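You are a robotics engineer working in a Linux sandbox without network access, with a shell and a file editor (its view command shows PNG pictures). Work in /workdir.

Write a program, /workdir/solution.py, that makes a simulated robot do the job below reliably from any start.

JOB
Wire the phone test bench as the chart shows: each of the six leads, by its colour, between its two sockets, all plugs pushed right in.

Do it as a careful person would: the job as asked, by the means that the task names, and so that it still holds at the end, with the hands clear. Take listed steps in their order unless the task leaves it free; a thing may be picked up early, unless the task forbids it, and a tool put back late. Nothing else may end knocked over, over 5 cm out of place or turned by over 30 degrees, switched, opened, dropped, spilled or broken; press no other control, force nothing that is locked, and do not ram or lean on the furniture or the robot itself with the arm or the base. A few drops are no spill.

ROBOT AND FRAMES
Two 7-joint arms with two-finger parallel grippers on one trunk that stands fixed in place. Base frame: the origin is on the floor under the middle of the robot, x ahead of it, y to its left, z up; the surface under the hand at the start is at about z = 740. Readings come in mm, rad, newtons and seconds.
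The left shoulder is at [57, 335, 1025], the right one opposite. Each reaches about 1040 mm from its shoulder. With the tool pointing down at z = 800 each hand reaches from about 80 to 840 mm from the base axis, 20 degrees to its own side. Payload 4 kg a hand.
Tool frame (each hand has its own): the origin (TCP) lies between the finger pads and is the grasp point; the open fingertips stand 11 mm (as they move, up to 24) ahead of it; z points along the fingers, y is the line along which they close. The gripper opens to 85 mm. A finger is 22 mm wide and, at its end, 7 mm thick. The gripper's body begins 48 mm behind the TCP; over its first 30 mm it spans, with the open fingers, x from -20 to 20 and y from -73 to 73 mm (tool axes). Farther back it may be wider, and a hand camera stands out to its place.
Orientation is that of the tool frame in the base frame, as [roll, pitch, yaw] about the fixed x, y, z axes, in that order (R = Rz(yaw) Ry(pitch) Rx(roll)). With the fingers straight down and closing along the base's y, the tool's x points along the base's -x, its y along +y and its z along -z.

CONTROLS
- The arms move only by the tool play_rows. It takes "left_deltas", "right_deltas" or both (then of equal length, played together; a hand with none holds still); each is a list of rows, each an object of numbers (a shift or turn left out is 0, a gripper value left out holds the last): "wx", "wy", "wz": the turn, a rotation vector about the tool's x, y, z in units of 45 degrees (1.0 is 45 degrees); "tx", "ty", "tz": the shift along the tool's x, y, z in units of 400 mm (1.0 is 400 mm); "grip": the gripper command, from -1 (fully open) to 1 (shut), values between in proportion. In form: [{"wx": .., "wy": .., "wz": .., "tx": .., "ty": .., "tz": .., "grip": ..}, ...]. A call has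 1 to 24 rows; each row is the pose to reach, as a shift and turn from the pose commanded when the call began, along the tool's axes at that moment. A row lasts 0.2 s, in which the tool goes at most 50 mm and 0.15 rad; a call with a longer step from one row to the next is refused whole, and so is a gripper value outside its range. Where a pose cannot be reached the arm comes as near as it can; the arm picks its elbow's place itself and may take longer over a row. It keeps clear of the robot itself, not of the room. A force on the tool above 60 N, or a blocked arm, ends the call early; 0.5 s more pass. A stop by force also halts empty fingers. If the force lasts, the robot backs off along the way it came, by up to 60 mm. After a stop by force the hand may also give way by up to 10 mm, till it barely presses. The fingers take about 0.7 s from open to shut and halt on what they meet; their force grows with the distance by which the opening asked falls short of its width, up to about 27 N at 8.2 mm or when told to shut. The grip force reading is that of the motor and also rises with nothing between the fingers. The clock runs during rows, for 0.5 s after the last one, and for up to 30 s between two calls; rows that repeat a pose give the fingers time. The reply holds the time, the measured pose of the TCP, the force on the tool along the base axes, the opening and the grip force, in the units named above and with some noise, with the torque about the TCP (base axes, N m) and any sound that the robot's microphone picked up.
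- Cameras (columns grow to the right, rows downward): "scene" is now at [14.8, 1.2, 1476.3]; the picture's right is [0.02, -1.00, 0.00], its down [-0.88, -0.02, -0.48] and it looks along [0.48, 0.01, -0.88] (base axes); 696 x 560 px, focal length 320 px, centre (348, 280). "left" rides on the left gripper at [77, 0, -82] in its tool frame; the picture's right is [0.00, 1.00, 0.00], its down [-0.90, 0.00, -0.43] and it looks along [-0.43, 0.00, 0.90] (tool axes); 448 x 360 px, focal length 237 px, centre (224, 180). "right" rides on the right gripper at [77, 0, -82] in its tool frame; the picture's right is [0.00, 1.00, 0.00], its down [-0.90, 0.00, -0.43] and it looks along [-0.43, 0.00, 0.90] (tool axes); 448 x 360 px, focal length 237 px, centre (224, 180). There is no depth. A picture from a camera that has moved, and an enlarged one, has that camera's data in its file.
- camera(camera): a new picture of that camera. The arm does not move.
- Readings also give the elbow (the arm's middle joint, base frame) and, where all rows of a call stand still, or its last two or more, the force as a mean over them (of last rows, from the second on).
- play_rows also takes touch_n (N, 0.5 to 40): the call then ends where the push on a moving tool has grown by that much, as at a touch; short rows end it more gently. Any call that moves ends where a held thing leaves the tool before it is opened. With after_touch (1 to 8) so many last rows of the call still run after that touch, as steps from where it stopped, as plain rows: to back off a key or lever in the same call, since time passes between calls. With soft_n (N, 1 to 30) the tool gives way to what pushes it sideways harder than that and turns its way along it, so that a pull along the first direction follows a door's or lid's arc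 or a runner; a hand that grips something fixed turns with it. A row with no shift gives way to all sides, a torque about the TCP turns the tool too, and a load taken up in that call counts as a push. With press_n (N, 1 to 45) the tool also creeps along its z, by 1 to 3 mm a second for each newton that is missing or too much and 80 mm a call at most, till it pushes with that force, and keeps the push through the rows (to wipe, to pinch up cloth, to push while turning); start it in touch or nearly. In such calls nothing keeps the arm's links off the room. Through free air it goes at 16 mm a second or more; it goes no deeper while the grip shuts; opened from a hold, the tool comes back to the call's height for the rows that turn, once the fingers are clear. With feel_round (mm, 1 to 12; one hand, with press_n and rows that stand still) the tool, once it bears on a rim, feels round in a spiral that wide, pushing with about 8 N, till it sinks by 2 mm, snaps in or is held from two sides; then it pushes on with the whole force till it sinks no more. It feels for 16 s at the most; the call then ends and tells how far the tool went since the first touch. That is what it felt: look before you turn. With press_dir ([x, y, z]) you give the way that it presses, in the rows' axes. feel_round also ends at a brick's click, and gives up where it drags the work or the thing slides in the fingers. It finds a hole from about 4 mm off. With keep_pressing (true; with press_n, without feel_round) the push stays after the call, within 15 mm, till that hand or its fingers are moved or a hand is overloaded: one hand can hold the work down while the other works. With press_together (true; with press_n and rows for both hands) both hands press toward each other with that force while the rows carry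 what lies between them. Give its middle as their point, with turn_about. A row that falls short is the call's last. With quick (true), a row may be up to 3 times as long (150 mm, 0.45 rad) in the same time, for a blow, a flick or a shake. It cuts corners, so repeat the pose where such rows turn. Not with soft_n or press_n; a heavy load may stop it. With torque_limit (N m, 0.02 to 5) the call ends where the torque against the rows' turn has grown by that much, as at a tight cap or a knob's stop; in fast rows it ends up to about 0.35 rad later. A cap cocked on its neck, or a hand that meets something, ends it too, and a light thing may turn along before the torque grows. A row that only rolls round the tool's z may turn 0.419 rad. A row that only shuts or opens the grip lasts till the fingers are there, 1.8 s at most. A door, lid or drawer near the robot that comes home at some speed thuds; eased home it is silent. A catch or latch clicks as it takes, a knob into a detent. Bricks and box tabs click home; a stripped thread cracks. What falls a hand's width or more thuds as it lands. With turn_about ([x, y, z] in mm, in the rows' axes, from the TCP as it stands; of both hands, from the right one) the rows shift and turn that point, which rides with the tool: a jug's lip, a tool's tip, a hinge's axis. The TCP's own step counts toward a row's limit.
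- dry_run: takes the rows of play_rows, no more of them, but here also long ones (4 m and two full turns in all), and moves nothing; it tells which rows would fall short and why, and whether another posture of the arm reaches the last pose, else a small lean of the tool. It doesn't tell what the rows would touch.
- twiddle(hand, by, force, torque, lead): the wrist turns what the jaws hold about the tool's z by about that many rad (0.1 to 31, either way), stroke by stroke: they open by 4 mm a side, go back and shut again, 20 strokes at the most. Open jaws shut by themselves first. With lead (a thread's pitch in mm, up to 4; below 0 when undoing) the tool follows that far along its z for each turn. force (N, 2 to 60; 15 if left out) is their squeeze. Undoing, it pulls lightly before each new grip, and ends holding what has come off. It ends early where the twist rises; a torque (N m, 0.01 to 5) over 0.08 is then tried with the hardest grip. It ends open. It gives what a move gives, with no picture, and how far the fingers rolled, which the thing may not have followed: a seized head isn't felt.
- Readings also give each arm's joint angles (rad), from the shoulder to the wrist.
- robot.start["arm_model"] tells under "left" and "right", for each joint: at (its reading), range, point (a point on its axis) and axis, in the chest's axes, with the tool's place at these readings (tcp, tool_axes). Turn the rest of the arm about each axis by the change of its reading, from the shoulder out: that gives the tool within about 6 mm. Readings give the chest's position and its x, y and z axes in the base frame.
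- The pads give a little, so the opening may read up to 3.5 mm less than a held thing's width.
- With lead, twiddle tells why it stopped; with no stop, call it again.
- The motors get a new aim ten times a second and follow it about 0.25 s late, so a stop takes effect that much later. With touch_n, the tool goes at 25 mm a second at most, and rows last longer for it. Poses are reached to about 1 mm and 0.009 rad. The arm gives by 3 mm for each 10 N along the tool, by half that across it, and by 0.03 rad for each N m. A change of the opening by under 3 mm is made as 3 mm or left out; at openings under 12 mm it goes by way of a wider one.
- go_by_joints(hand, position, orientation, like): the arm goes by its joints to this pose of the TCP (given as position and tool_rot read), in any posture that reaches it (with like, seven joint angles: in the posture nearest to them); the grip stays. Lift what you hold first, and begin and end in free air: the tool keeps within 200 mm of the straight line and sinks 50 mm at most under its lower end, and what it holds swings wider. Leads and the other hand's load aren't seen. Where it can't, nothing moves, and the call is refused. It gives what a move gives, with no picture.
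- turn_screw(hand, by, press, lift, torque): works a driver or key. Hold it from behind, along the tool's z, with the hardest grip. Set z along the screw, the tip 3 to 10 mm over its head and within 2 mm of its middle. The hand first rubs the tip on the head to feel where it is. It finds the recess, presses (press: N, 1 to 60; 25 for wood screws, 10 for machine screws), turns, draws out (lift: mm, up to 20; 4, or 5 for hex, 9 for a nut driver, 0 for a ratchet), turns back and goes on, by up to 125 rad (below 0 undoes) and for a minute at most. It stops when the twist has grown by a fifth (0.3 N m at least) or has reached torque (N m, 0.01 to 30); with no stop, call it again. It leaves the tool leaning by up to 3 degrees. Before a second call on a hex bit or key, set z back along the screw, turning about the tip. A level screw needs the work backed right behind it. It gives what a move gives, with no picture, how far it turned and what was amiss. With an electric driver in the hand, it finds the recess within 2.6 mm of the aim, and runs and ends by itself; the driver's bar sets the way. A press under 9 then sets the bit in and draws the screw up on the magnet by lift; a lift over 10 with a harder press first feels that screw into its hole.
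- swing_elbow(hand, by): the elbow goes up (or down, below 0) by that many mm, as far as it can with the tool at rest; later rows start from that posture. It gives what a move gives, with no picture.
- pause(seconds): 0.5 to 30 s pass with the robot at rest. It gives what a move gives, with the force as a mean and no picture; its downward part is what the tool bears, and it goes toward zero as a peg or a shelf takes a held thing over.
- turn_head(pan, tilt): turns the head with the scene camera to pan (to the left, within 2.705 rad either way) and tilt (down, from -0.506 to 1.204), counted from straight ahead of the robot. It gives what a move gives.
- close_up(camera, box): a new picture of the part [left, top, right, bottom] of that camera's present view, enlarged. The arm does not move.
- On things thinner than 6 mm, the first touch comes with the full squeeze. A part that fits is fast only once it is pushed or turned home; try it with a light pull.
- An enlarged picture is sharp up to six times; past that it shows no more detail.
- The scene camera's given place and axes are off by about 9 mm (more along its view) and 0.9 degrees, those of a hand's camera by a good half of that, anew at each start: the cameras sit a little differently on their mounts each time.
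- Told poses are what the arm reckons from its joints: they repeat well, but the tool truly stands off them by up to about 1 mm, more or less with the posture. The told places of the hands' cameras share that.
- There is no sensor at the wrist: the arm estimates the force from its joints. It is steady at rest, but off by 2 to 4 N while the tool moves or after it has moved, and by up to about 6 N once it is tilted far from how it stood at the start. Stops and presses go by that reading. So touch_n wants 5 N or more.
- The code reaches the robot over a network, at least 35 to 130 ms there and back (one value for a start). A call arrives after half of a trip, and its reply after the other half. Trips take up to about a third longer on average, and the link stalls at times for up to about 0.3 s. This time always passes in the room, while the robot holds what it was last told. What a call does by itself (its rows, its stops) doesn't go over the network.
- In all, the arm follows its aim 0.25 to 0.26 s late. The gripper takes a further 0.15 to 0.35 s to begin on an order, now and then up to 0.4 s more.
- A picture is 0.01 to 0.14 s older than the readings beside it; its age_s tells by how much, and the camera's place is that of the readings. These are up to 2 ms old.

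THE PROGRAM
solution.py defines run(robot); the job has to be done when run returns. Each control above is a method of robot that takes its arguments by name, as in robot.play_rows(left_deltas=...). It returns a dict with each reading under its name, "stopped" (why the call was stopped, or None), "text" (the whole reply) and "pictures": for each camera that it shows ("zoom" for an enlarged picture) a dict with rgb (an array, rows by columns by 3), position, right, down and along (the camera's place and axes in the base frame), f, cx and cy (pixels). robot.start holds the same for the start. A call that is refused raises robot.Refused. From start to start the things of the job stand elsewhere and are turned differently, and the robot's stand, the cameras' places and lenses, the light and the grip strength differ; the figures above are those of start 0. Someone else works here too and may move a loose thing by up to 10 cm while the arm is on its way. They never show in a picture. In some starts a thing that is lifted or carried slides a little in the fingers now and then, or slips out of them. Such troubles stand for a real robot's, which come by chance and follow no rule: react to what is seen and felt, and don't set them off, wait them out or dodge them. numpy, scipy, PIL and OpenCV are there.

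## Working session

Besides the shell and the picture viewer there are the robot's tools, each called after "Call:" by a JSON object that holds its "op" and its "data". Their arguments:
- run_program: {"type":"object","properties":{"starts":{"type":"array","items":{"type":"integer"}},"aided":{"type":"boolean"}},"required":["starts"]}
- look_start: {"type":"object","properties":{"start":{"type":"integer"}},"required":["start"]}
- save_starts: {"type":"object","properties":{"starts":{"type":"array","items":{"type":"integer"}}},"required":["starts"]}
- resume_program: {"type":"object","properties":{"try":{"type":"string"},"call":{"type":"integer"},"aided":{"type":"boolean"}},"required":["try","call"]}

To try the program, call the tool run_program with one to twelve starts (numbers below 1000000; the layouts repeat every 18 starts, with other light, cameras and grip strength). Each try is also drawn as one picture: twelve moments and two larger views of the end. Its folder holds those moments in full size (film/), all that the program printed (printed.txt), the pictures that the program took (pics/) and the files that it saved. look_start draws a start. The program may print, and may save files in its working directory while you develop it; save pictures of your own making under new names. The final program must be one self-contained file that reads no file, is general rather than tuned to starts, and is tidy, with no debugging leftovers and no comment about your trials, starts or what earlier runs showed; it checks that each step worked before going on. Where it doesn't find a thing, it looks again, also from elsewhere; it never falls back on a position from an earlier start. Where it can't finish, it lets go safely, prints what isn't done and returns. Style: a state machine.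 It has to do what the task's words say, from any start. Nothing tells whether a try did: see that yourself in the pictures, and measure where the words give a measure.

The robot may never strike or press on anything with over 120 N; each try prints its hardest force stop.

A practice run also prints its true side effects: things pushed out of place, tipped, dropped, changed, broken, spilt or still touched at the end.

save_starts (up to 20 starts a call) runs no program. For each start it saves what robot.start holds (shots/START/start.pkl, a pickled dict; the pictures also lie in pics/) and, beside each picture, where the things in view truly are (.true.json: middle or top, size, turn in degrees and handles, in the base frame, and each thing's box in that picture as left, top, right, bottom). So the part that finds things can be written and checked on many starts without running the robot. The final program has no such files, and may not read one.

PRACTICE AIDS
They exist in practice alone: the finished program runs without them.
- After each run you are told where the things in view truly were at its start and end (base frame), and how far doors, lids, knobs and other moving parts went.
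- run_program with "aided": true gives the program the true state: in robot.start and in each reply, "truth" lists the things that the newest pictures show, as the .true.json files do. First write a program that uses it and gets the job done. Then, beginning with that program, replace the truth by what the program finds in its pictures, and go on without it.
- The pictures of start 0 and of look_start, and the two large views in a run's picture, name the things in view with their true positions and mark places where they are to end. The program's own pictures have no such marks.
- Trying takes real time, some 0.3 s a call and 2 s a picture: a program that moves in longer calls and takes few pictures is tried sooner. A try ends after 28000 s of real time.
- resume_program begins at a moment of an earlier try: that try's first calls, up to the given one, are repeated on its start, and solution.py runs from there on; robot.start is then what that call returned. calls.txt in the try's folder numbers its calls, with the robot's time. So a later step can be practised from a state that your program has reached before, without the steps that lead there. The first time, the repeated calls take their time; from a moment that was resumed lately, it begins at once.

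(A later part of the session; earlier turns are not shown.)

```bash
cd /workdir/dev; cat src/55_hand.py
```

```text
# -------------------------------------------------------------- handling one plug

SNAG = 14.0   # a carried lead that pulls this hard (N) has caught on something

# Where to feel for a hole: along the camera's view, which is less sure, and across it.
POKES = ([(along, 0.0) for along in (0, -1.5, 1.5, -3.0, 3.0)]
         + list(product((-0.8, 0.8, -2.3, 2.3), (0.9, -0.9))) + [(-4.5, 0.0), (4.5, 0.0)])
# How far past the rim the hand aims in a poke, and how deep the tip then sinks into a hole.
POKE_TESTS = {"banana": ((4.0, 0.35), (6.5, 2.5)),
              "usb_a": ((4.0, 0.35), (7.5, 1.9)),
              "usb_c": ((6.5, 0.7), (10.0, 2.0))}


class Handling:
    """One arm's work on one plug, from looking at it to letting go of it."""

    def __init__(self, transfer, planner):
        self.transfer, self.planner = transfer, planner
        self.table, self.bench = planner.table, planner.bench
        self.arm, self.plug, self.socket = transfer.arm, transfer.plug, transfer.socket
        self.shape = SHAPES[self.plug.kind]
        self.width = upright_frame(self.plug)[1]
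        self.held = None       # the plug's pose in the tool's frame
        self.roll = 0.0        # how far it is rolled within that pose (degrees)
        self.seat = None       # its pose once it is home
        self.unloaded = None   # the force reading just before it meets the socket
        self.way_back = []     # the stations by which it was brought from the table
        self.let_go_at = self.retreat = None

    # ---- looking

    def sight(self, points, margin):
        """A close-up of the points from the hand, ready for fitting, and the tool's pose in it."""
        picture, tool = self.arm.look(np.vstack([cube_round(point, margin) for point in points]))
        return Sight(picture, self.plug.colour, self.arm.cameras.gain[self.arm.name]), tool

    def viewpoints(self):
        """Two poses near the hand from which its camera sees the plug from either side."""
        arm, ahead = self.arm, unit(self.plug.pose.R[:, 0] * (1, 1, 0))
        left = np.cross(Z, ahead)
        past_fingers = np.tan(np.radians(self.transfer.lean - 32))
        shifts = np.array([side * left - share * (38 + (HOVER + rise) * past_fingers) * ahead + rise * Z
                           for share in (1, 0.5) for rise in (0, 40) for side in range(-100, 101, 20)])
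        p, R = arm.aim.p + shifts, np.broadcast_to(arm.aim.R, (len(shifts), 3, 3))
        q, miss = arm.chain.solve(np.tile(arm.joints, (len(p), 1)), p, R, 6)
        free = (miss < 0.01) & (arm.chain.margin(q) > 0.03) & (arm.room.hand_clearance(p, R, 30.0) > 8)
        costs = np.where(free, 0, 1e3) + shifts[:, 2] / 2 + np.abs(shifts @ left) / 4
        costs[len(costs) // 2:] += 50
        costs += np.maximum(p[:, 0] - self.bench.origin[0] + 60, 0) / 2
        base = np.abs((shifts @ left)[:, None] - shifts @ left)
        pairs = costs[:, None] + costs + 2 * np.abs(base - 120)
        if pairs.min() >= 1e3:
            raise Trouble("there is no room to look at the plug")
        return [Pose(p[i], R[i]) for i in np.unravel_index(pairs.argmin(), pairs.shape)]

    def measure(self):
        """From over the plug, find its exact pose from two sides."""
        arm, rough = self.arm, self.plug
        hover, middle, pictures = arm.aim, rough.pose.at(-12, 0, 0), []
        for view in self.viewpoints():
            arm.move(view, gap=self.width + OPENING, rest=2)
            pictures.append(arm.look(cube_round(middle + 5 * Z, (32, 32, 8)))[0])
        arm.move(hover)
        self.balance(pictures)
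        sights = [Sight(picture, rough.colour, arm.cameras.gain[arm.name]) for picture in pictures]
        rise = (self.table.eye - middle) / (self.table.eye - middle)[2]
        body, fits = plug_parts(rough.kind)[0], []
        for height, pitch in ((0, 0), (5, 15), (12, 5), (14, 35), (26, 20), (40, 45)):
            for roll in (0, 45) if rough.kind == "banana" else (0, 45, -45, 90):
                guess = Pose(middle + height * rise, rough.pose.R @ turn(Y, pitch) @ turn(X, roll))
                pose, score = fit_plug(sights, rough.kind, guess @ Pose((12, 0, 0), np.eye(3)),
                                       (8, 8, 8, 15, 15, 15), (7, 5, 3.5, 2.5, 1.5, 1))
                under_table = self.bench.origin[2] - pose.at(body)[:, 2].min()
                fits.append((score - 0.1 * max(under_table - 1, 0) - 0.04 * bool(roll), pose))
            if height and max(score for score, _ in fits) > 0.8:
                break
        pose, length = max(fits, key=lambda fit: fit[0])[1], self.shape.length
        if cord_seen(sights, pose, 12.5) > cord_seen(sights, pose, -length - 12.5) + 0.4:
            pose = pose @ Pose(-length * X, turn(Z, 180))
            note('  flipped')  #DBG
        pose, score = fit_plug(sights, rough.kind, pose, (3, 3, 3, 8, 8, 8), (1.2, 0.8, 0.6, 0.6))
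        level = Pose(np.r_[pose.p[:2], rough.pose.p[2]], axes_from(pose.R[:, 0] * (1, 1, 0), pose.R[:, 2]))
        flat, flat_score = fit_plug(sights, rough.kind, level, (3, 3, 1, 8, 0.2, 8), (2, 1.2, 0.8, 0.6, 0.6))
        note('  fine', pose.p - self.bench.origin, pose.R[2], round(score, 2), 'moved', pose.p - rough.pose.p, 'flat', flat.p[2] - self.bench.origin[2], round(flat_score, 2))  #DBG
        if flat_score > score - 0.04:
            pose, score = flat, flat_score
        if score < 0.42:
            raise Trouble(f"the {rough.colour} plug is not where it was seen")
        self.plug = rough._replace(pose=pose, score=score)
        self.width = upright_frame(self.plug)[1]

    def balance(self, pictures):
        """Take the hand camera's colour balance from the table top in its pictures."""
        grid = level_grid(self.bench.origin + (TABLE_EDGE + 10, -450, 0), (220, 900), 5.0)
        colours = np.concatenate([picture.sample(grid)[picture.shows(grid)] for picture in pictures])
        colours = colours[colours[:, 0] > 1.2 * colours[:, 2] + 10]
        if len(colours) > 30:
            self.arm.cameras.gain[self.arm.name] = TABLE_PAINT / np.median(colours, axis=0)

    # ---- taking and carrying

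    def grip(self, transfer):
        """Come down on the plug and shut the fingers on it."""
        arm, grasp = self.arm, transfer.grasp
        self.transfer, self.seat = transfer, transfer.seat
        arm.move(grasp + Z * HOVER, grasp + Z * 16, stride=20, gap=self.width + OPENING, rest=2)
        sight = self.sight([self.plug.pose.at(-12, 0, 0)], 24)[0]
        level = upright_frame(self.plug)[0]
        roll = heading_of((level.R.T @ self.plug.pose.R)[1:, 1])
        pose, score = fit_plug([sight], self.plug.kind, level, (3, 3, 0.5, 3, 1, 4), (3, 2, 1, 0.6), roll)
        shift = (pose.at(-12, 0, 0) - level.at(-12, 0, 0)) * (1, 1, 0)
        if score < 0.35:
            raise Trouble("the plug has moved")
        grasp = grasp + shift
        stop = arm.play(arm.rows_through([grasp + Z * 8, grasp], 3, 0.05) + [grasp], touch_n=7)
        if stop and arm.pose.p[2] > grasp.p[2] + 4.5:
            raise Trouble("something is in the fingers' way")
        self.shut()
        pose = arm.pose.inverse() @ pose
        self.held = Pose(pose.p * (1, 0, 1), axes_from(pose.R[:, 0] * (1, 0, 1), X))
        self.roll = 90 * (self.width != self.shape.width) + 45 * (self.plug.kind == "banana" and arm.gap > 12)
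        self.way_back = [grasp + 2 * Z]
        note('  grip', transfer.lean, round(transfer.cost, 1), arm.gap, shift, round(score, 2), stop, self.held.p)  #DBG

    def shut(self):
        self.arm.set_gap(0)
        if not -2.0 < self.arm.gap - self.width < (2.8 if self.plug.kind == "banana" else 1.4):
            raise Trouble(f"the fingers stand {self.arm.gap} mm apart on a plug of {self.width} mm")

    @property
    def holding(self):
        return bool(self.way_back) and self.let_go_at is None and self.arm.gap > self.width - 3

    def check_hold(self):
        """See where the plug sits in the fingers now."""
        arm, pin = self.arm, self.shape.pin
        if not self.holding:
            raise Trouble(f"the {self.plug.colour} plug slipped out of the fingers")
        sight, tool = self.sight((arm.pose @ self.held).at([(pin + 4, 0, 0), (-self.shape.length, 0, 0)]), 9)
        slide = slide_seen(sight, self.plug.kind, tool @ self.held, self.roll)
        pose, score = fit_plug([sight], self.plug.kind, tool @ self.held @ Pose(slide * X, np.eye(3)),
                               (0.2, 1, 0.3, 1, 0.5, 0.5), (2, 1, 0.6, 0.6), self.roll)
        note('  hold', rel(self.held, tool.inverse() @ pose), round(score, 2), arm.gap, arm.force)  #DBG
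        tip = (tool.inverse() @ pose).at(pin, 0, 0)
        self.held = Pose(tip - pin * self.held.R[:, 0], self.held.R)

    def carry(self):
        """Lift the plug and bring it upright in front of its socket."""
        lifted, middle, front = self.transfer.carry
        self.arm.move(lifted, stride=12, rest=2, touch_n=SNAG)
        self.way_back.append(lifted)
        self.check_hold()
        for station in (middle, front):
            self.arm.move(station, stride=12, swing=0.08, rest=0, touch_n=SNAG)
            self.way_back.append(station)

    def cord_starts(self):
        """The way that the held end of the cord takes from the table to the socket."""
        path = [self.transfer.grasp]
        for station in self.transfer.carry + [self.tool_for(self.shape.pin + 14)]:
            path += path[-1].steps_to(station, 6, None)
        return [(pose @ self.held).at(CORD_START) for pose in path]

    def lay_out(self, spots):
        """Lift the lead till it hangs, and lower it so that its free plug lies down on one of the spots."""
        arm, front = self.arm, self.transfer.carry[-1]
        for spot in spots:
            for lean, yaw in product((0, 20, 40, 60), (0, 35, -35, 70, -70)):
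                axes = turn(Z, yaw) @ front.R @ turn(Y, -lean)
                top = Pose(spot + (CHART[self.plug.colour].length + 45) * Z - axes @ self.held.at(CORD_START), axes)
                if arm.can_follow(front.steps_to(top, 10, None), self.width):
                    note('  lay', spot - self.bench.origin, lean, yaw, len(arm.robot.log))  #DBG
                    arm.move(top, stride=12, rest=10, touch_n=SNAG)
                    arm.move(front, stride=10, rest=0)
                    return
        raise Trouble(f"there is no room to lay out the {self.plug.colour} lead")

    def put_back(self):
        """Return the plug to the table by the way it came, and set it down by touch."""
        while len(self.way_back) > 1 and self.holding:
            self.arm.move(self.way_back.pop(), stride=8, swing=0.08, rest=0)
        if self.holding:
            self.arm.play(self.arm.rows_through([self.way_back.pop()], 5, 0.08), touch_n=7)

    # ---- plugging in

    def tool_for(self, height):
        """The tool's pose that holds the plug this high over its seat."""
        return (self.seat + height * Z) @ self.held.inverse()

    @property
    def height(self):
        return (self.arm.pose @ self.held).p[2] - self.seat.p[2]

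    def line_up(self):
        """Hold the plug over its socket, high enough to see into it, and find both in the camera."""
        arm, pin = self.arm, self.shape.pin
        camera_height = (self.tool_for(0) @ arm.mount).p[2] - self.seat.p[2]
        arm.move(self.tool_for(max(pin + 14, 48 - camera_height)), stride=8, rest=2, touch_n=SNAG)
        self.way_back[4:] = [arm.aim]
        self.unloaded, arm.snapped = arm.force, False
        self.check_hold()
        picture = arm.look(cube_round(self.seat.p, 20))[0]
        reach, step = 7, 0.2
        response = socket_response(picture, self.seat.p, self.plug.kind, reach, step)
        seen = self.seat.p + np.r_[np.array(np.unravel_index(response.argmax(), response.shape)) * step - reach, 0]
        ray, towards = seen - picture.pose.p, self.seat.R[:, 2]
        seen = seen + ray * ((self.seat.p - seen) @ towards) / (ray @ towards)
        note('  socket', (seen - self.seat.p) @ self.seat.R, round(response.max(), 2))  #DBG
        if response.max() > 0.45:
            self.seat = Pose(seen, self.seat.R)

    def feel_rim(self):
        """Touch the socket beside its hole, to learn at which height the tip meets it."""
        arm, pin, aside = self.arm, self.shape.pin, 4 * self.seat.R[:, 1]
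        arm.move(self.tool_for(pin + 8) + aside, stride=6, rest=0)
        for depth in (-1, 1.5, 3.5, 5.5, 7.5, 9.5):
            arm.press(self.tool_for(pin - depth) + aside)
            if self.height > pin - depth + 2.4:
                note('  rim', round(self.height - pin, 2), arm.force)  #DBG
                self.held = self.held @ Pose((self.height - pin) * X, np.eye(3))
                arm.move(self.tool_for(pin + 2.5) + aside, stride=3, rest=0)
                return
        raise Trouble(f"the {self.plug.colour} plug does not meet its socket")

    def find_hole(self):
        """Poke lightly about the socket's middle till the tip sinks in.

        A tip that is found well off its expected place belongs to a plug that
        sits askew in the fingers; the hand then turns to set it upright.
        """
        arm, pin = self.arm, self.shape.pin
        middle = self.seat
        for along, across in POKES:
            self.seat = Pose(middle.at(0, across, along - 0.04 * pin), middle.R)
            arm.move(self.tool_for(pin + 2.5), stride=4)
            light, firm = POKE_TESTS[self.plug.kind]
            if self.poke(*light):
                self.seat = Pose(np.r_[(arm.pose @ self.held).p[:2], middle.p[2]], middle.R)
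                if self.poke(*firm) or self.plug.kind != "banana" and self.twist(*firm):
                    self.seat = Pose(np.r_[(arm.pose @ self.held).p[:2], middle.p[2]], middle.R)
                    off = (self.seat.p - middle.p) @ middle.R[:, 2]
                    note('  found', along, across, round(off, 1))  #DBG
                    self.tilt(np.degrees((off - np.clip(off, -1.3, 1.3)) / (pin + 18)))
                    return
            arm.move(self.tool_for(pin + 2.5), stride=3, rest=0)
        raise Trouble(f"the {self.plug.colour} plug does not enter {self.socket}")

    def poke(self, depth, sunk):
        """Aim the tip this far past the rim; whether it then sinks by enough."""
        self.arm.press(self.tool_for(self.shape.pin - depth))
        note('  poke', depth, round(self.shape.pin - self.height, 2), self.arm.force)  #DBG
        return self.shape.pin - self.height >= sunk

    def twist(self, depth, sunk):
        """Poke with the plug turned to either side, in case it sits rolled in the fingers."""
        straight = self.held
        for degrees in (9, -9):
            self.held = straight @ Pose(np.zeros(3), turn(X, degrees))
            note('  twist', degrees)  #DBG
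            if self.poke(depth, sunk):
                self.held = straight @ Pose(np.zeros(3), turn(X, degrees / 2))
                return True
        self.held = straight
        return False

    def tilt(self, degrees):
        """Turn the hand about the plug's tip, under a light push."""
        if abs(degrees) > 1 and not self.arm.snapped:
            height, tip = self.height, Pose(self.shape.pin * X, np.eye(3))
            self.held = self.held @ tip @ Pose(np.zeros(3), turn(Y, degrees)) @ tip.inverse()
            self.arm.press(self.tool_for(height - 3))
            note('  tilt', round(degrees, 1), round(height, 1), round(self.height, 1), self.arm.force - self.unloaded)  #DBG

    def push(self, limit):
        """Push straight down, giving way sideways, till the plug snaps home or the force reaches the limit."""
        arm, give = self.arm, np.zeros(3)
        for height in np.arange(min(self.height - 4, 1), -26, -1.5):
            pose = self.tool_for(height) + give
            arm.play(arm.rows_through([pose], 2, 0.1) + [pose])
            force = arm.force - self.unloaded
            note('  push', round(height, 1), (self.seat.inverse() @ arm.pose @ self.held).p, force, arm.snapped)  #DBG
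            astray = np.linalg.norm((arm.pose @ self.held).p[:2] - self.seat.p[:2]) > 3.5
            if force[2] > (14 if arm.snapped else 16 if self.height > 6.2 else limit) or self.height < -2 or astray:
                break
            give += 0.2 * (force - np.clip(force, -2.5, 2.5)) * (1, 1, 0)
        arm.move(self.tool_for(self.height), stride=3)

    def wiggle(self, degrees, depth):
        """Rock and twist a jammed plug about the socket's mouth, aiming this far past where it sticks."""
        arm, straight = self.arm, self.held
        twist = 18 if self.plug.kind == "banana" else 4
        for axis, angle in ((Y, -degrees), (X, twist), (Y, degrees), (X, -twist)):
            for share in (1, 0):
                height, mouth = self.height, Pose(self.height * X, np.eye(3))
                self.held = straight @ mouth @ Pose(np.zeros(3), turn(axis, share * angle)) @ mouth.inverse()
                if not arm.snapped and height > -2 and arm.can_follow([self.tool_for(height + 3)], self.width):
                    arm.press(self.tool_for(height - depth))
                    note('  wiggle', 'XYZ'[int(axis[1])], share * angle, round(self.height, 1), arm.force - self.unloaded, arm.snapped)  #DBG

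    def push_home(self):
        """Push till the snap is heard; a plug that jams is wiggled, and pushed a little harder."""
        self.push(19)
        for degrees, depth, limit in ((4, 9.5, 21), (7, 10.5, 24), (4, 13, 30)):
            if self.arm.snapped:
                return
            self.check_hold()
            fingertips = self.tool_for(0).at([(x, 0, FINGER_END) for x in (-FINGER_HALF, FINGER_HALF)])
            if fingertips[:, 2].min() < self.seat.p[2] - 0.5:
                raise Trouble(f"the {self.plug.colour} plug has slid back between the fingers")
            self.wiggle(degrees, depth)
            self.push(limit)
        if not self.arm.snapped:
            raise Trouble(f"the {self.plug.colour} plug does not snap into {self.socket}")

    def looks_home(self, sight):
        """Whether the plug is seen in its socket, with no gap under it."""
        home, kind = Pose(self.bench.place(self.socket), self.seat.R), self.plug.kind
        fits = [fit_plug([sight], kind, home + gap * Z, (2, 0.3, 0.3, 5, 0.5, 0.5), (2, 1.2, 0.8, 0.8), self.roll)
                for gap in (0, 3, 6)]
        pose, score = fits[np.argmax([score + 0.05 * (i == 0) for i, (_, score) in enumerate(fits)])]
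        bare_socket = socket_response(sight.picture, home.p, kind, 1.2, 0.2).max()
        note('  seated', self.socket, round(pose.p[2] - home.p[2], 1), round(score, 2), round(bare_socket, 2), [(round(float(p.p[2] - home.p[2]), 1), round(s, 2)) for p, s in fits])  #DBG
        return pose.p[2] - home.p[2] < 2.5 and score > 0.35 * bare_socket

    def way_out(self):
        """The stations by which the open fingers leave the standing plug."""
        return [self.let_go_at - 25 * unit(self.let_go_at.R[:, 2] * (1, 1, 0)) + 5 * Z, self.transfer.carry[-1]]

    def let_go(self):
        """Open the fingers and draw the hand back from the socket, out from among the cords."""
        arm = self.arm
        self.seat = Pose(np.r_[(arm.pose @ self.held).p[:2], self.seat.p[2]], self.seat.R)
        self.held = self.transfer.grasp.inverse() @ upright_frame(self.plug)[0]
        self.let_go_at = self.tool_for(0)
        arm.set_gap(self.width + 12)
        arm.play(arm.rows_through(self.way_out(), 8, 0.1), touch_n=9)
        arm.withdraw()
        self.retreat = arm.joints

    # ---- taking a standing plug again

    def regrip(self):
        """Go back to the plug by the way the hand left it, and shut the fingers on it."""
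        arm = self.arm
        arm.travel(self.retreat)
        arm.set_gap(self.width + 12)
        arm.move(*self.way_out()[::-1], self.let_go_at, stride=8, rest=2, touch_n=9)
        self.unloaded, arm.snapped = arm.force, False
        arm.set_gap(0)
        self.let_go_at = None
        note('  regrip', arm.gap)  #DBG

    def pull_out(self):
        self.arm.move(self.way_back[-1], stride=2.5, rest=2)
        self.check_hold()
        self.arm.move(self.transfer.carry[-1], stride=8, rest=0, touch_n=SNAG)
```

```bash
cd /workdir/dev; cat src/45_table.py src/40_plugs.py; cat t24.py setup.py t31.py
```

```text
# ------------------------------------------------------- the table seen from above

Plug = namedtuple("Plug", "colour kind pose score")
PLAN_CORNER, PLAN_SIZE = np.array([TABLE_EDGE + 2, -600, 6]), (480, 1160)


def plug_stamp(outlines, colour):
    """Weights that add up to 1 on a plug whose body, tip and neck have these corners."""
    cells = np.moveaxis(np.mgrid[-35:36, -35:36], 0, -1)
    body, tip, neck = (beyond_hull(cells, corners) for corners in outlines)
    around = (body > 0) & (body < 4) & (tip > 0) & (neck > 0)
    body, tip, neck = body < -0.5, (tip < 0) & (body > 0), (neck < -0.5) & (body > 0)
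    metal = 0.0 if colour == "white" else -0.2
    return np.float32(sum(weight * area / max(area.sum(), 1)
                          for weight, area in ((0.8, body), (0.2, neck), (-0.8, around), (metal, tip))))


class Table:
    """A plan of the table from the head's camera, 1 mm to the cell, with the leads on it."""

    def __init__(self, cameras, bench):
        self.cameras, self.bench = cameras, bench
        self.first = None
        self.corner = self.eye = self.likeness = None

    def look(self, camera="scene"):
        """Make a new plan.  A hand's camera gives only the open table that it sees past its fingers."""
        self.corner = self.bench.origin + PLAN_CORNER
        grid = level_grid(self.corner, PLAN_SIZE, 1.0)
        whole = self.cameras.whole(camera)
        self.eye, plan = whole.pose.p, whole.sample(grid)
        for along in (350, -380, 0):
            picture = self.cameras.enlarge(camera, whole, cube_round(self.bench.origin + (-75, along, 10), (215, 200, 0)))
            shown = picture.shows(grid, 3)
            plan[shown] = picture.sample(grid)[shown]
        x, y, _ = np.moveaxis(grid - self.bench.origin, -1, 0)
        seen = (x < CASE_FRONT - 3) & (np.abs(y) < 490) & whole.shows(grid)
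        if camera != "scene":
            seen &= whole.project(grid)[..., 1] < 0.58 * whole.size[1]
        self.cameras.gain[camera] = TABLE_PAINT / np.median(plan[seen], axis=0)
        plan = cv2.GaussianBlur(plan * np.float32(self.cameras.gain[camera]), (0, 0), 0.6)
        if self.first is None:
            self.first = plan
        if camera == "scene":
            seen |= cv2.GaussianBlur(np.abs(np.log((plan + 10) / (self.first + 10))).max(-1), (0, 0), 1) > 0.2
        self.likeness = {colour: likeness * seen for colour, likeness in likenesses(plan, np.ones(3)).items()}

    def cell(self, points):
        """Where in the plan points appear, as (row, column)."""
        rays = np.asarray(points, float) - self.eye
        return (self.eye + rays * (self.corner[2] - self.eye[2]) / rays[..., 2:] - self.corner)[..., :2]

    def point(self, cell, height):
        """The point at this height over the table that appears in a cell."""
        ray = self.corner + np.r_[cell, 0] - self.eye
        return self.eye + ray * (self.bench.origin[2] + height - self.eye[2]) / ray[2]

    def values(self, image, points):
        return ndimage.map_coordinates(image, np.moveaxis(self.cell(points), -1, 0), order=1)

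    def clutter(self, colour, frame, xs, half_width):
        """How many square mm of other leads lie in a strip along a frame's x."""
        zone = frame.at([(x, y, 0) for x in range(*xs) for y in np.arange(-half_width, half_width)])
        return sum(np.maximum(2 * self.values(likeness, zone) - 1, 0).sum()
                   for other, likeness in self.likeness.items() if other != colour)

    def floor_beside(self, plug):
        """How low the fingertips may come beside a plug without catching another lead's cord."""
        half_width = (SHAPES[plug.kind].width + OPENING) / 2 + 9
        crowded = self.clutter(plug.colour, plug.pose - 3 * Z, (-27, -9), half_width) > 8
        return self.bench.origin[2] + (4.4 if crowded else 0.8)

    def resting_point(self, cell, half_height):
        """The same for something that lies on an instrument, if that is seen there, or on the table."""
        for case in CASES:
            x, y, _ = self.point(cell, case.height + half_height) - self.bench.origin
            if CASE_FRONT < x < case.back and case.right < y < case.left:
                return self.point(cell, case.height + half_height)
        return self.point(cell, half_height)

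    def loose_plugs(self, colour, plugged):
        """The plugs of a lead that are in none of its sockets, as far as they are seen."""
        likeness = self.likeness[colour].copy()
        kinds = [SOCKETS[name].kind for name in CHART[colour].sockets if name not in plugged]
        for name in set(CHART[colour].sockets) & set(plugged):
            ends = self.cell(self.bench.place(name) + np.outer((0, 32), Z))[:, ::-1].astype(int)
            cv2.line(likeness, tuple(ends[0]), tuple(ends[1]), 0, 26)
        padded = np.pad(likeness, 48)
        blobs = cv2.GaussianBlur(likeness, (0, 0), 3.5)
        spots = []
        for _ in range(5):
            row, column = np.unravel_index(blobs.argmax(), blobs.shape)
            if blobs.max() < 0.4:
                break
            cv2.circle(blobs, (int(column), int(row)), 24, 0, -1)
            patch = padded[row:row + 97, column:column + 97]
            spots.append({kind: self.match_plug(patch, np.array([row, column]), colour, kind) for kind in set(kinds)})
        best, best_total = [], 0
        for choice in product(range(len(spots) + 1), repeat=len(kinds)):
            plugs = [spots[i][kind] for i, kind in zip(choice, kinds) if i < len(spots) and spots[i][kind].score > 0.4]
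            total = sum(plug.score for plug in plugs)
            if total > best_total and (len(plugs) < 2 or np.linalg.norm(plugs[0].pose.p - plugs[1].pose.p) > 10):
                best, best_total = plugs, total
        return best

    def match_plug(self, patch, cell, colour, kind):
        shape, parts, best = SHAPES[kind], plug_parts(kind), None
        middle = self.resting_point(cell, shape.height / 2)
        for heading in range(0, 360, 5):
            axes = turn(Z, heading)
            pose = Pose(middle + shape.length / 2 * axes[:, 0], axes)
            stamp = plug_stamp([self.cell(pose.at(part)) - cell for part in parts], colour)
            match = cv2.matchTemplate(patch, stamp, cv2.TM_CCORR)
            if best is None or match.max() > best.score:
                shift = np.r_[np.unravel_index(match.argmax(), match.shape), 13] - 13
                best = Plug(colour, kind, pose + shift, float(match.max()))
        return best

    def cord_pieces(self, colour):
        """Frames, with x along the cord, at which a lead lies straight on the open table."""
        likeness = self.likeness[colour][:int(CASE_FRONT - TABLE_EDGE) - 15].astype(np.float32)
        ridge = cv2.GaussianBlur(likeness, (0, 0), 1.5)
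        field = cv2.GaussianBlur(edge_field(np.dstack([100 * likeness ** 2] * 3), 1.5, 0.3), (0, 0), 5)
        found = (ridge > 0.5) & (ridge == ndimage.maximum_filter(ridge, 7)) & (np.linalg.norm(field, axis=-1) > 0.45)
        return [Pose(self.point(cell, 2.0), turn(Z, -heading_of(field[tuple(cell)]) / 2)) for cell in np.argwhere(found)]

    def trace(self, colour, ends):
        """The cells of a lead's cord between two points, in steps of 2 mm."""
        cost = 1 / (0.03 + cv2.GaussianBlur(self.likeness[colour], (0, 0), 1.0)[::2, ::2] ** 2)
        number = np.arange(cost.size).reshape(cost.shape)
        here = number[1:-1, 1:-1].ravel()
        ways = [(0, 1), (1, 0), (1, 1), (1, -1)]
        there = np.concatenate([here + rows * cost.shape[1] + columns for rows, columns in ways])
        here, lengths = np.tile(here, 4), np.repeat(np.linalg.norm(ways, axis=1), len(here))
        graph = sparse.csr_matrix((lengths * (cost.flat[here] + cost.flat[there]), (here, there)), (cost.size,) * 2)
        first, last = (number[tuple(np.clip(cell // 2, 1, np.array(cost.shape) - 2).astype(int))]
                       for cell in self.cell(ends))
        before = dijkstra(graph, directed=False, indices=last, return_predecessors=True)[1]
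        path = [first]
        while path[-1] != last:
            path.append(before[path[-1]])
        return 2 * np.column_stack(np.unravel_index(path, cost.shape))

    def lies_on(self, upper, lower, cords):
        """Whether one lead's cord or plug is seen across the cord of another."""
        cells = cords[lower]
        cells = np.vstack([cells, (cells[1:] + cells[:-1]) // 2])
        hidden = cells[self.likeness[upper][tuple(cells.T)] > self.likeness[lower][tuple(cells.T)] + 0.4]
        return bool(np.any(np.linalg.norm(hidden[:, None] - cords[upper], axis=-1) < 8))
# --------------------------------------------------------------- seeing the plugs

# Colours as they look once the table top is balanced to TABLE_PAINT.
PAINTS = {
    "green": [(68, 157, 86), (25, 75, 32)],
    "red": [(211, 68, 62), (120, 30, 26)],
    "white": [(250, 245, 236), (170, 163, 152)],
    "yellow": [(226, 186, 53), (150, 118, 26)],
    "blue": [(69, 112, 199), (36, 58, 108)],
    "black": [(63, 62, 61), (25, 24, 23)],
    "room": [TABLE_PAINT, (100, 81, 57), (116, 152, 128), (148, 177, 197), (105, 89, 153), (215, 125, 50)],
}


def likenesses(image, gain):
    """For each lead, how much each pixel has its colour rather than any other (0 to 1)."""
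    def features(rgb):
        r, g, b = np.moveaxis(np.log(np.float32(rgb) + 5), -1, 0)
        return np.stack([r - g, b - g, 0.1 * (r + g + b)], -1)

    seen = features(image * np.float32(gain))
    apart = {name: np.sqrt(np.min([((seen - f) ** 2).sum(-1) for f in features(paints)], axis=0))
             for name, paints in PAINTS.items()}
    result = {}
    for colour in CHART:
        other = np.min([d for name, d in apart.items() if name != colour], axis=0)
        result[colour] = np.clip(2 * other / (other + apart[colour] + 0.02) - 0.5, 0, 1)
    return result


def plug_parts(kind):
    """The corners of a plug's three convex parts: body, metal tip and neck."""
    def ring(x, width, height, bevel):
        w, h = width / 2, height / 2
        return [(x, sy * y, sz * z) for y, z in ((w, h - bevel), (w - bevel, h)) for sy in (-1, 1) for sz in (-1, 1)]

    s = SHAPES[kind]
    taper, narrowing, rounding = (3.0, 1.7, 0.29) if kind == "banana" else (1.5, 1.3, 0.05)
    body = [p for x, less in ((0, 1.5), (-0.75, 0), (0.75 - s.length, 0), (-s.length, 1.5))
            for p in ring(x, s.width - less, s.height - less, s.bevel)]
    tip = [p for x, less in ((0, 0), (s.pin - taper, 0), (s.pin, narrowing))
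           for p in ring(x, s.pin_width - less, s.pin_height - less, rounding * (s.pin_height - less))]
    return np.array(body), np.array(tip), np.array(ring(-s.length, 7, 7, 2) + ring(-s.length - NECK, 5, 5, 1.5))


def beyond_hull(points, corners):
    """How far points of a plane lie outside the convex hull of the corners (inside: below 0)."""
    hull = cv2.convexHull(np.float32(corners))[:, 0]
    normals = np.float32(unit((np.roll(hull, -1, 0) - hull)[:, ::-1] * (1, -1)))
    return (np.tensordot(normals, np.float32(points), (1, -1)).T - (normals * hull).sum(1)).T.max(0)


class Sight:
    """One picture, made ready for fitting a plug of one colour."""

    def __init__(self, picture, colour, gain, covers=()):
        self.picture = picture
        self.tones = cv2.GaussianBlur(np.sqrt(picture.rgb.astype(np.float32)), (0, 0), 0.8)
        self.likeness = likenesses(self.tones ** 2, gain)[colour]
        self.covers = [picture.project(corners) for corners in covers]

    def outline(self, pose, parts):
        """Points of the body's and the tip's outline: in the plug's frame, their normals, their part."""
        pixels = [self.picture.project(pose.at(part)) for part in parts]
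        spacing = 1.3 / self.picture.mm_per_pixel(pose.p)
        found = []
        for index in (0, 1):
            order = cv2.convexHull(np.float32(pixels[index]), returnPoints=False)[:, 0]
            along = pixels[index][np.roll(order, -1)] - pixels[index][order]
            counts = np.round(np.linalg.norm(along, axis=1) / spacing).astype(int)
            edge = np.repeat(np.arange(len(order)), counts)
            share = ((np.arange(len(edge)) - (np.cumsum(counts) - counts)[edge] + 0.5) / counts[edge])[:, None]
            points = (1 - share) * parts[index][order[edge]] + share * parts[index][np.roll(order, -1)[edge]]
            normals = unit(along[edge][:, ::-1] * (1, -1))
            beyond = self.picture.project(pose.at(points)) + 0.3 * spacing * normals
            keep = np.all((beyond > 3) & (beyond < self.picture.size - 3), axis=1)
            for cover in pixels[:index] + pixels[index + 1:] + self.covers:
                keep &= beyond_hull(beyond, cover) > 0
            found.append((points[keep], normals[keep], np.full(keep.sum(), index)))
        return [np.concatenate(column) for column in zip(*found)]

    def edges(self, pose, parts, reach):
        """How far outward (mm) the edge is seen from each outline point, how clearly, and the slopes."""
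        points, normals, part = self.outline(pose, parts)
        scale = self.picture.mm_per_pixel(pose.p)
        step = max(0.5 * scale, reach / 24)
        offsets = np.arange(-round(reach / step) - 5, round(reach / step) + 6) * step
        lines = self.picture.project(pose.at(points))[:, None] + normals[:, None] * offsets[:, None] / scale
        if not len(lines):
            return np.zeros(0), np.zeros(0), np.zeros((0, 6)), part
        tones, likeness = sample(self.tones, lines), sample(self.likeness, lines)
        change = np.linalg.norm(tones[:, 6:-4] - tones[:, 4:-6], axis=-1) / min(2 * step / scale, 3)
        inside, outside = likeness[:, :-10], likeness[:, 10:]
        fitting = np.where(part[:, None] == 0, (0.1 + inside) * (1.1 - outside), 0.6)
        strength = np.sqrt(change) * fitting * np.exp(-0.5 * (offsets[5:-5] / (0.7 * reach)) ** 2)
        near = np.abs(np.arange(change.shape[1]) - strength.argmax(1)[:, None]) <= 3
        peak = np.maximum(change * near - 0.6 * (change * near).max(1, keepdims=True), 0) + 1e-9 * near
        clear = np.minimum(strength.max(1) / 0.45, 1)

        camera = self.picture.pose
        local = (pose.at(points) - camera.p) @ camera.R
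        across = np.column_stack([normals, -(normals * local[:, :2]).sum(1) / local[:, 2]]) @ camera.R.T @ pose.R
        return peak @ offsets[5:-5] / peak.sum(1), clear, np.hstack([across, np.cross(points, across)]), part


def slide_seen(sight, kind, pose, roll):
    """How far a plug has slid along its axis: to where its body's ends and its tip show best."""
    shape, body = SHAPES[kind], plug_parts(kind)[0] @ turn(X, roll).T
    xs, slides = np.arange(-shape.length - 10, shape.pin + 14, 0.25), np.arange(-8, 12, 0.25)

    def steps(half_width, height):
        strip = pose.at(level_grid(np.array([xs[0], -half_width, height]), (np.ptp(xs), 2 * half_width), 0.25))
        slopes = ndimage.gaussian_filter1d(sight.picture.sample(strip, sight.tones), 1.5, axis=0, order=1)
        return np.minimum(np.linalg.norm(slopes, axis=-1), 0.35).mean(1)

    top, tip = steps(0.7 * body[:, 1].max(), body[:, 2].max() - 0.7), steps(1.0, 0.0)
    shown = sum(np.interp(slides + x, xs, strip) for x, strip in ((0, top), (-shape.length, top), (shape.pin, tip)))
    return slides[np.argmax(shown - 0.012 * np.abs(slides))]


def cord_seen(sights, pose, x):
    """How much of the lead's colour shows on a plug's axis, about this far along it."""
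    strip = pose.at(level_grid(np.array([x - 1.5, -3, 0]), (3, 6), 0.5))
    return np.mean([cv2.blur(sight.picture.sample(strip, sight.likeness), (4, 1)).max(1) for sight in sights])


def fit_plug(sights, kind, guess, spread, reaches, roll=0.0):
    """Fit a plug's outline to the pictures.

    The spread tells how far it may be from the guess: along its three axes (mm)
    and about them (degrees).  The plug is rolled by some degrees within its frame.
    Returns the pose, and the share of the body's outline that is found again in
    the pictures.
    """
    parts, pose = [part @ turn(X, roll).T for part in plug_parts(kind)], guess
    stiffness = np.diag(1 / np.r_[spread[:3], np.radians(spread[3:])] ** 2)
    for reach in reaches:
        found, clear, slopes, part = (np.concatenate(c) for c in zip(*[s.edges(pose, parts, reach) for s in sights]))
        if len(found) < 8:
            return guess, 0.0
        away = guess.inverse() @ pose
        drift, step = np.r_[away.p, rotation_vector(away.R)], np.zeros(6)
        for tolerance in (0.5, 0.3, 0.2, 0.15):
            weights = clear / (1 + ((found - slopes @ step) / (tolerance * reach)) ** 2) ** 2 / (0.5 * reach) ** 2
            step = np.linalg.solve(slopes.T * weights @ slopes + stiffness,
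                                   slopes.T @ (weights * found) - stiffness @ drift)
        pose = pose @ Pose(step[:3], Rotation.from_rotvec(step[3:]).as_matrix())
    agrees = clear * np.exp(-0.5 * ((found - slopes @ step) / (0.35 * reach)) ** 2)
    return pose, float(agrees[part == 0].sum() / max((part == 0).sum(), 8))
exec(open('setup.py').read())
s=int(sys.argv[1]); J=setup(s); print('start',s,J.bench.origin)
for sock in sys.argv[2:]:
    sock=sock.replace('_',' '); J.room.furnish(J.bench.origin,[n for n in SOCKETS if n!=sock]); print(sock)
    y0=SOCKETS[sock].y
    for x,y in ((-90,y0-60),(-150,y0-50),(-200,y0),(-150,y0+120),(-90,y0+120),(-170,y0+220)):
        row=[]
        for h in (90,115,140,165,190,215,240,270):
            plug=Plug(COLOUR_OF[sock],SOCKETS[sock].kind,Pose(J.bench.origin+(x,y,4.5),turn(Z,h)),1)
            t=J.planner.best(plug,sock); row.append('   --    ' if t is None else f'{t.arm.name[0]}{t.lean}/{heading_of(-t.seat.R[:,2]):4.0f}/{t.cost:.0f}'.replace(' ','').ljust(9))
        print(f'{x:5.0f}{y:5.0f}',' '.join(row))
exec(open('t6.py').read().split("for s in range(18)")[0])
def put(a,q):
    p,R=a.chain.forward(q)[:2]
    a.reading=dict(a.reading,**{a.name+'_joint angles':q,a.name+'_position':p,a.name+'_tool_rot':Rotation.from_matrix(R).as_euler('xyz')}); a.aim=a.pose
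def note(*a): pass
def setup(s):
    d=data[s]; robot=Fake(d); robot.start=d['start']; J=Job(robot); J.bench=Bench(J.cameras); J.table=Table(J.cameras,J.bench); J.planner=Planner(J.arms,J.room,J.bench,J.table); J.cameras.error=d['error']; J.bench.origin=d['origin']
    J.table.look(); J.room.furnish(J.bench.origin,[])
    for a in J.arms: put(a,PARKING); a.parked=True
    return J
import sys,glob,re,numpy as np,ast
SY={"earth point":335,"supply earth":245,"supply minus":207,"supply plus":169,"supply usb":128,"meter in":39,"meter out":-9,"tester in":-94,"tester out":-136,"phone plus":-223,"phone minus":-265,"phone usb":-319}
rows=[]
for d in sorted(sum([glob.glob(f'/workdir/runs/{a}*') for a in sys.argv[1:]],[])):
    lay=None; first={}; pend=None
    for l in open(d+'/notes.txt'):
        w=l.split(); v=[float(x) for x in re.findall(r'-?\d+\.?\d*',l)]
        if l.startswith('=='):
            if pend: pend.append(w[1]=='unplug' or w[1]=='tug'); rows.append(pend); pend=None
            lay=None
            if w[1]=='unplug': col=w[2]; sock,arm=first[col]
            elif w[1] not in('tug','doubt'): col=w[1]; sock=w[2]+' '+w[3]; arm=w[4][0]+w[5]; first[col]=(sock,arm)
        elif l.startswith('  lay'): lay=v[:5]
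        elif l.startswith('TROUBLE'): lay=None
        elif l.startswith('plugs') and lay:
            P=ast.literal_eval(l[6:]).get(col,[])
            if P:
                p=P[0]; s=np.array([lay[0],lay[1]-SY[sock]]); a=np.array([p[0],p[1]-SY[sock]])
                h=lambda u: np.degrees(np.arctan2(u[1],u[0]))%360
                pend=[col[:3],sock,arm,d[-11:].replace('_start',':').strip('/'),f'lean {lay[3]:.0f} yaw {lay[4]:4.0f}',f'aim r{np.linalg.norm(s):.0f} h{h(s):.0f} -> r{np.linalg.norm(a):.0f} h{h(a):.0f} x{p[0]:.0f} head{p[3]%360}']
            lay=None
for r in sorted(rows): print(*r[:-1],'BAD' if r[-1] else '')
```

```bash
cd /workdir/dev; python3 t31.py 016 017 020; grep -n "^==\|lay\|TROUBLE\|^plugs\|free" ../runs/020_start35/notes.txt | head -80
```

```text
bla phone minus r45 020:28 lean 0 yaw   35 aim r501 h108 -> r516 h105 x-135 head110 
blu phone usb r45 017:20 lean 0 yaw   70 aim r268 h132 -> r277 h127 x-167 head140 
blu phone usb r61 016:5 lean 0 yaw   35 aim r268 h132 -> r251 h126 x-147 head200 
blu tester out l37 016:5 lean 0 yaw  -35 aim r180 h175 -> r129 h181 x-129 head220 
blu tester out r45 016:16 lean 0 yaw  -35 aim r268 h228 -> r274 h235 x-159 head215 
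blu tester out r45 017:18 lean 0 yaw    0 aim r268 h228 -> r281 h235 x-160 head215 
blu tester out r45 020:33 lean 0 yaw    0 aim r268 h228 -> r280 h237 x-154 head220 
blu tester out r53 017:22 lean 0 yaw   35 aim r268 h228 -> r275 h234 x-161 head215 
blu tester out r53 017:26 lean 0 yaw    0 aim r268 h220 -> r269 h228 x-179 head195 
gre earth point l30 020:35 lean 0 yaw    0 aim r169 h164 -> r138 h150 x-119 head145 
gre earth point l45 017:20 lean 0 yaw    0 aim r212 h220 -> r169 h232 x-105 head150 BAD
gre earth point l45 017:20 lean 0 yaw    0 aim r212 h220 -> r177 h225 x-125 head175 BAD
gre earth point l45 017:20 lean 0 yaw    0 aim r213 h196 -> r93 h224 x-67 head90 BAD
gre earth point l45 017:20 lean 0 yaw   35 aim r213 h156 -> r51 h164 x-49 head175 BAD
gre earth point l45 017:20 lean 0 yaw   35 aim r213 h156 -> r66 h183 x-66 head145 BAD
gre earth point l45 017:20 lean 0 yaw  -35 aim r213 h196 -> r174 h201 x-162 head150 
red meter in l45 016:13 lean 0 yaw    0 aim r230 h132 -> r244 h123 x-133 head135 
red meter in l45 016:16 lean 0 yaw    0 aim r230 h132 -> r242 h124 x-134 head145 
red meter in l45 017:20 lean 0 yaw    0 aim r230 h148 -> r227 h138 x-169 head165 
red meter in l45 017:22 lean 0 yaw   35 aim r230 h140 -> r224 h129 x-142 head140 
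red meter in l45 017:26 lean 0 yaw   35 aim r230 h132 -> r240 h123 x-129 head135 
red meter in l45 020:25 lean 0 yaw    0 aim r230 h132 -> r244 h122 x-131 head135 
red meter in l45 020:28 lean 0 yaw    0 aim r230 h140 -> r235 h131 x-154 head150 
red meter in l45 020:30 lean 0 yaw    0 aim r230 h220 -> r191 h223 x-140 head235 
red meter in l45 020:32 lean 0 yaw   35 aim r230 h132 -> r241 h124 x-135 head135 
red meter in l45 020:33 lean 0 yaw    0 aim r230 h132 -> r243 h123 x-133 head135 
red meter in l45 020:35 lean 0 yaw    0 aim r229 h124 -> r120 h126 x-70 head140 BAD
red meter in l45 020:35 lean 0 yaw    0 aim r229 h124 -> r55 h131 x-36 head70 BAD
red meter in l45 020:35 lean 0 yaw    0 aim r230 h140 -> r128 h133 x-87 head85 
red meter in l45 020:35 lean 0 yaw    0 aim r230 h140 -> r93 h122 x-49 head140 BAD
red meter in l45 020:35 lean 0 yaw    0 aim r230 h140 -> r95 h123 x-51 head150 BAD
red meter in l45 020:35 lean 0 yaw    0 aim r230 h156 -> r64 h166 x-62 head105 BAD
red supply plus l30 017:20 lean 0 yaw    0 aim r142 h155 -> r143 h140 x-110 head120 
red supply plus l30 020:35 lean 0 yaw    0 aim r229 h124 -> r49 h122 x-26 head85 BAD
red supply plus l30 020:35 lean 0 yaw    0 aim r230 h140 -> r76 h130 x-49 head95 BAD
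red supply plus l30 020:35 lean 0 yaw    0 aim r230 h220 -> r173 h232 x-107 head200 BAD
red supply plus l37 017:27 lean 0 yaw    0 aim r229 h236 -> r214 h246 x-87 head235 BAD
red supply plus l37 017:27 lean 0 yaw    0 aim r230 h220 -> r210 h228 x-139 head215 
red supply plus l37 020:29 lean 0 yaw  -35 aim r230 h220 -> r213 h227 x-146 head205 
red supply plus l45 017:18 lean 0 yaw   35 aim r230 h220 -> r190 h224 x-137 head215 
red supply plus r45 016:3 lean 0 yaw    0 aim r230 h220 -> r196 h232 x-120 head205 
red supply plus r45 017:19 lean 0 yaw  -35 aim r230 h228 -> r193 h237 x-105 head225 
whi supply usb r37 017:19 lean 0 yaw  -70 aim r293 h236 -> r296 h240 x-148 head230 
whi supply usb r45 017:26 lean 0 yaw   70 aim r293 h228 -> r259 h230 x-167 head195 
whi supply usb r45 020:29 lean 0 yaw    0 aim r293 h236 -> r293 h244 x-129 head235 
whi supply usb r45 020:35 lean 0 yaw    0 aim r293 h236 -> r303 h243 x-139 head235 
whi tester in l45 020:32 lean 0 yaw  -35 aim r293 h132 -> r227 h128 x-140 head135 
whi tester in r45 020:24 lean 0 yaw   35 aim r293 h132 -> r266 h123 x-146 head125 
yel meter out r37 017:20 lean 0 yaw  -35 aim r302 h236 -> r296 h243 x-133 head230 
yel meter out r45 016:16 lean 0 yaw  -35 aim r302 h244 -> r298 h250 x-100 head230 
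yel meter out r45 020:35 lean 0 yaw    0 aim r169 h190 -> r158 h189 x-156 head225 
yel phone plus l37 020:32 lean 0 yaw   35 aim r302 h116 -> r337 h111 x-123 head115 
yel phone plus l37 020:33 lean 0 yaw   35 aim r302 h124 -> r332 h123 x-182 head130 
yel phone plus l45 016:5 lean 0 yaw   35 aim r249 h124 -> r329 h123 x-180 head135 
yel phone plus l45 017:18 lean 0 yaw   35 aim r302 h124 -> r326 h118 x-154 head135 
yel phone plus l45 017:26 lean 0 yaw   35 aim r302 h116 -> r334 h112 x-123 head115 
yel phone plus l45 020:29 lean 0 yaw   35 aim r302 h124 -> r329 h117 x-151 head125 
yel phone plus r30 020:25 lean 0 yaw    0 aim r302 h124 -> r302 h117 x-138 head145 
yel phone plus r30 020:28 lean 0 yaw    0 aim r302 h132 -> r302 h124 x-168 head155 
yel phone plus r30 020:35 lean 0 yaw    0 aim r302 h124 -> r319 h114 x-132 head130 
yel phone plus r45 016:3 lean 0 yaw    0 aim r302 h124 -> r337 h118 x-160 head120 
yel phone plus r45 017:19 lean 0 yaw   35 aim r302 h124 -> r339 h125 x-196 head130 
yel phone plus r45 017:22 lean 0 yaw   35 aim r302 h116 -> r335 h112 x-123 head125 
yel phone plus r45 017:27 lean 0 yaw    0 aim r302 h116 -> r333 h113 x-128 head120 
yel phone plus r45 020:24 lean 0 yaw   35 aim r302 h124 -> r340 h121 x-177 head130 
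yel phone plus r45 020:30 lean 0 yaw    0 aim r302 h124 -> r292 h116 x-130 head140 
2:plugs {}
3:== red supply plus left 30 2.4 [-50.57 345.17   5.5 ] 90 floor 0.8 call 51 96.3
6:  free [-42.23  33.18   5.5 ] [-96, -80] [False, False]
8:  lay [-175.81   21.48    5.  ] 0 0 66
27:plugs {'red': [[-107.0, 33.0, 6.0, -160, 0.87]]}
28:== unplug red call 106 209.1
32:  lay [-128.33  359.26    5.  ] 0 0 117
48:plugs {'red': [[-26.0, 211.0, 5.0, 85, 0.93]]}
49:== unplug red call 150 308.5
53:  lay [-175.81  316.52    5.  ] 0 0 161
71:plugs {'red': [[-49.0, 227.0, 5.0, 95, 0.86]]}
72:== unplug red call 200 415.3
77:TROUBLE the red lead is better begun at its other end 211
79:plugs {}
80:== white supply usb right 45 1.7 [-112.67   30.95    4.45] 85 floor 0.8 call 224 479.3
83:  free [-100.1  -176.76    4.45] [-116, -100, -121] [True, True, True]
104:plugs {'white': [[-85.0, -171.0, 4.0, -115, 0.88]]}
105:== unplug white call 271 553.1
109:  lay [-163.98 -115.12    5.  ] 0 0 280
129:plugs {'white': [[-139.0, -141.0, 4.0, -125, 0.93]]}
130:== white tester in left 45 1.9 [-139.27 -140.87    4.45] -125 floor 0.8 call 317 646.3
151:plugs {}
152:== blue phone usb right 45 1.3 [ -39.4  -421.6     4.45] -80 floor 0.8 call 363 714.9
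155:  free [-100.86  -71.21    4.45] [92, 108, 124] [True, True, True]
172:plugs {'blue': [[-102.0, -47.0, 4.0, 120, 0.9]]}
173:== blue tester out right 30 2.4 [-102.24  -46.9     4.45] 120 floor 0.8 call 410 794.1
205:plugs {}
206:== green supply earth left 45 1.2 [-176.65   87.12    5.5 ] -90 floor 4.4 call 467 885.2
209:  free [-163.09  376.99    5.5 ] [79, 95, 148] [True, True, True]
226:plugs {'green': [[-121.0, 386.0, 5.0, 175, 0.92]]}
227:== green earth point left 30 3.9 [-120.51  386.48    5.5 ] 175 floor 0.8 call 510 954.4
229:TROUBLE there is no room to look at the plug 511
230:plugs {'green': [[-121.0, 386.0, 5.0, 175, 0.91]]}
231:== green earth point left 30 3.9 [-120.51  386.48    5.5 ] 175 floor 0.8 call 517 984.1
233:TROUBLE there is no room to look at the plug 519
234:plugs {'green': [[-121.0, 386.0, 5.0, 175, 0.91]]}
235:== unplug green call 525 1014.3
239:  lay [-162.78  381.59    5.  ] 0 0 534
256:plugs {'green': [[-119.0, 405.0, 6.0, 145, 0.94]]}
257:== green earth point left 30 2.5 [-119.04  405.27    5.5 ] 145 floor 0.8 call 567 1096.1
276:plugs {}
277:== black supply minus left 45 1.4 [-205.67  394.21    5.5 ] 90 floor 0.8 call 611 1177.7
280:  free [-179.54 -238.21    5.5 ] [-96, -80, -124] [True, True, True]
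297:plugs {'black': [[-179.0, -259.0, 6.0, -85, 0.79]]}
298:== black phone minus right 45 1.8 [-179.44 -259.06    5.5 ] -85 floor 0.8 call 654 1259.1
320:plugs {}
321:== yellow phone plus right 30 3.0 [ -51.57 -217.09    5.5 ] -90 floor 0.8 call 705 1345.7
324:  free [-55.93 112.15   5.5 ] [92, 108, 113] [False, True, False]
326:  lay [-168.74   27.16    5.  ] 0 0 720
345:plugs {'yellow': [[-132.0, 67.0, 6.0, 130, 0.9]]}
346:== yellow meter out right 37 2.1 [-131.59   66.73    5.5 ] 130 floor 4.4 call 762 1468.7
348:PRINT    stopped 772 play_rows stopped in row 7 (right hand): the force on the tool changed by as much as was asked; the commanded pose now lies on the row's line, as far along as the tool got
350:TROUBLE something is in the fingers' way 772
352:plugs {'yellow': [[-142.0, 81.0, 6.0, 130, 0.92]]}
353:== yellow meter out right 45 1.7 [-141.59   80.74    5.5 ] 130 floor 0.8 call 779 1493.6
397:TROUBLE the yellow plug does not snap into meter out 842
399:plugs {'yellow': [[-140.0, 80.0, 6.0, 135, 0.88]]}
400:== unplug yellow call 855 1601.0
404:  lay [-166.28  -38.33    5.  ] 0 0 866
423:plugs {'yellow': [[-156.0, -34.0, 6.0, -135, 0.93]]}
424:== yellow meter out left 45 1.4 [-156.5   -33.88    5.5 ] -135 floor 0.8 call 907 1716.3
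445:plugs {}
446:== red meter in left 45 1.3 [-91.71  35.39   5.5 ] -65 floor 0.8 call 953 1780.6
449:  free [-61.5  275.34   5.5 ] [97, 113, 117] [False, False, False]
451:  lay [-175.81  186.52    5.  ] 0 0 968
471:plugs {'red': [[-51.0, 119.0, 5.0, 150, 0.91]]}
472:== unplug red call 1009 1879.2
476:  lay [-128.33  229.26    5.  ] 0 0 1019
493:plugs {'red': [[-70.0, 137.0, 6.0, 140, 0.89]]}
494:== unplug red call 1053 1962.7
498:  lay [-175.81  186.52    5.  ] 0 0 1063
516:plugs {'red': [[-49.0, 118.0, 6.0, 140, 0.91]]}
517:== unplug red call 1098 2049.0
522:TROUBLE the red lead is better begun at its other end 1108
524:plugs {}
525:== red meter in left 45 1.6 [-94.6   36.61   5.5 ] -55 floor 0.8 call 1121 2094.7
528:  free [-10.64  91.83   5.5 ] [152, 168] [False, False]
530:  lay [-209.66  132.35    5.  ] 0 0 1136
547:plugs {'red': [[-62.0, 55.0, 6.0, 105, 0.95]]}
548:== unplug red call 1170 2187.9
```

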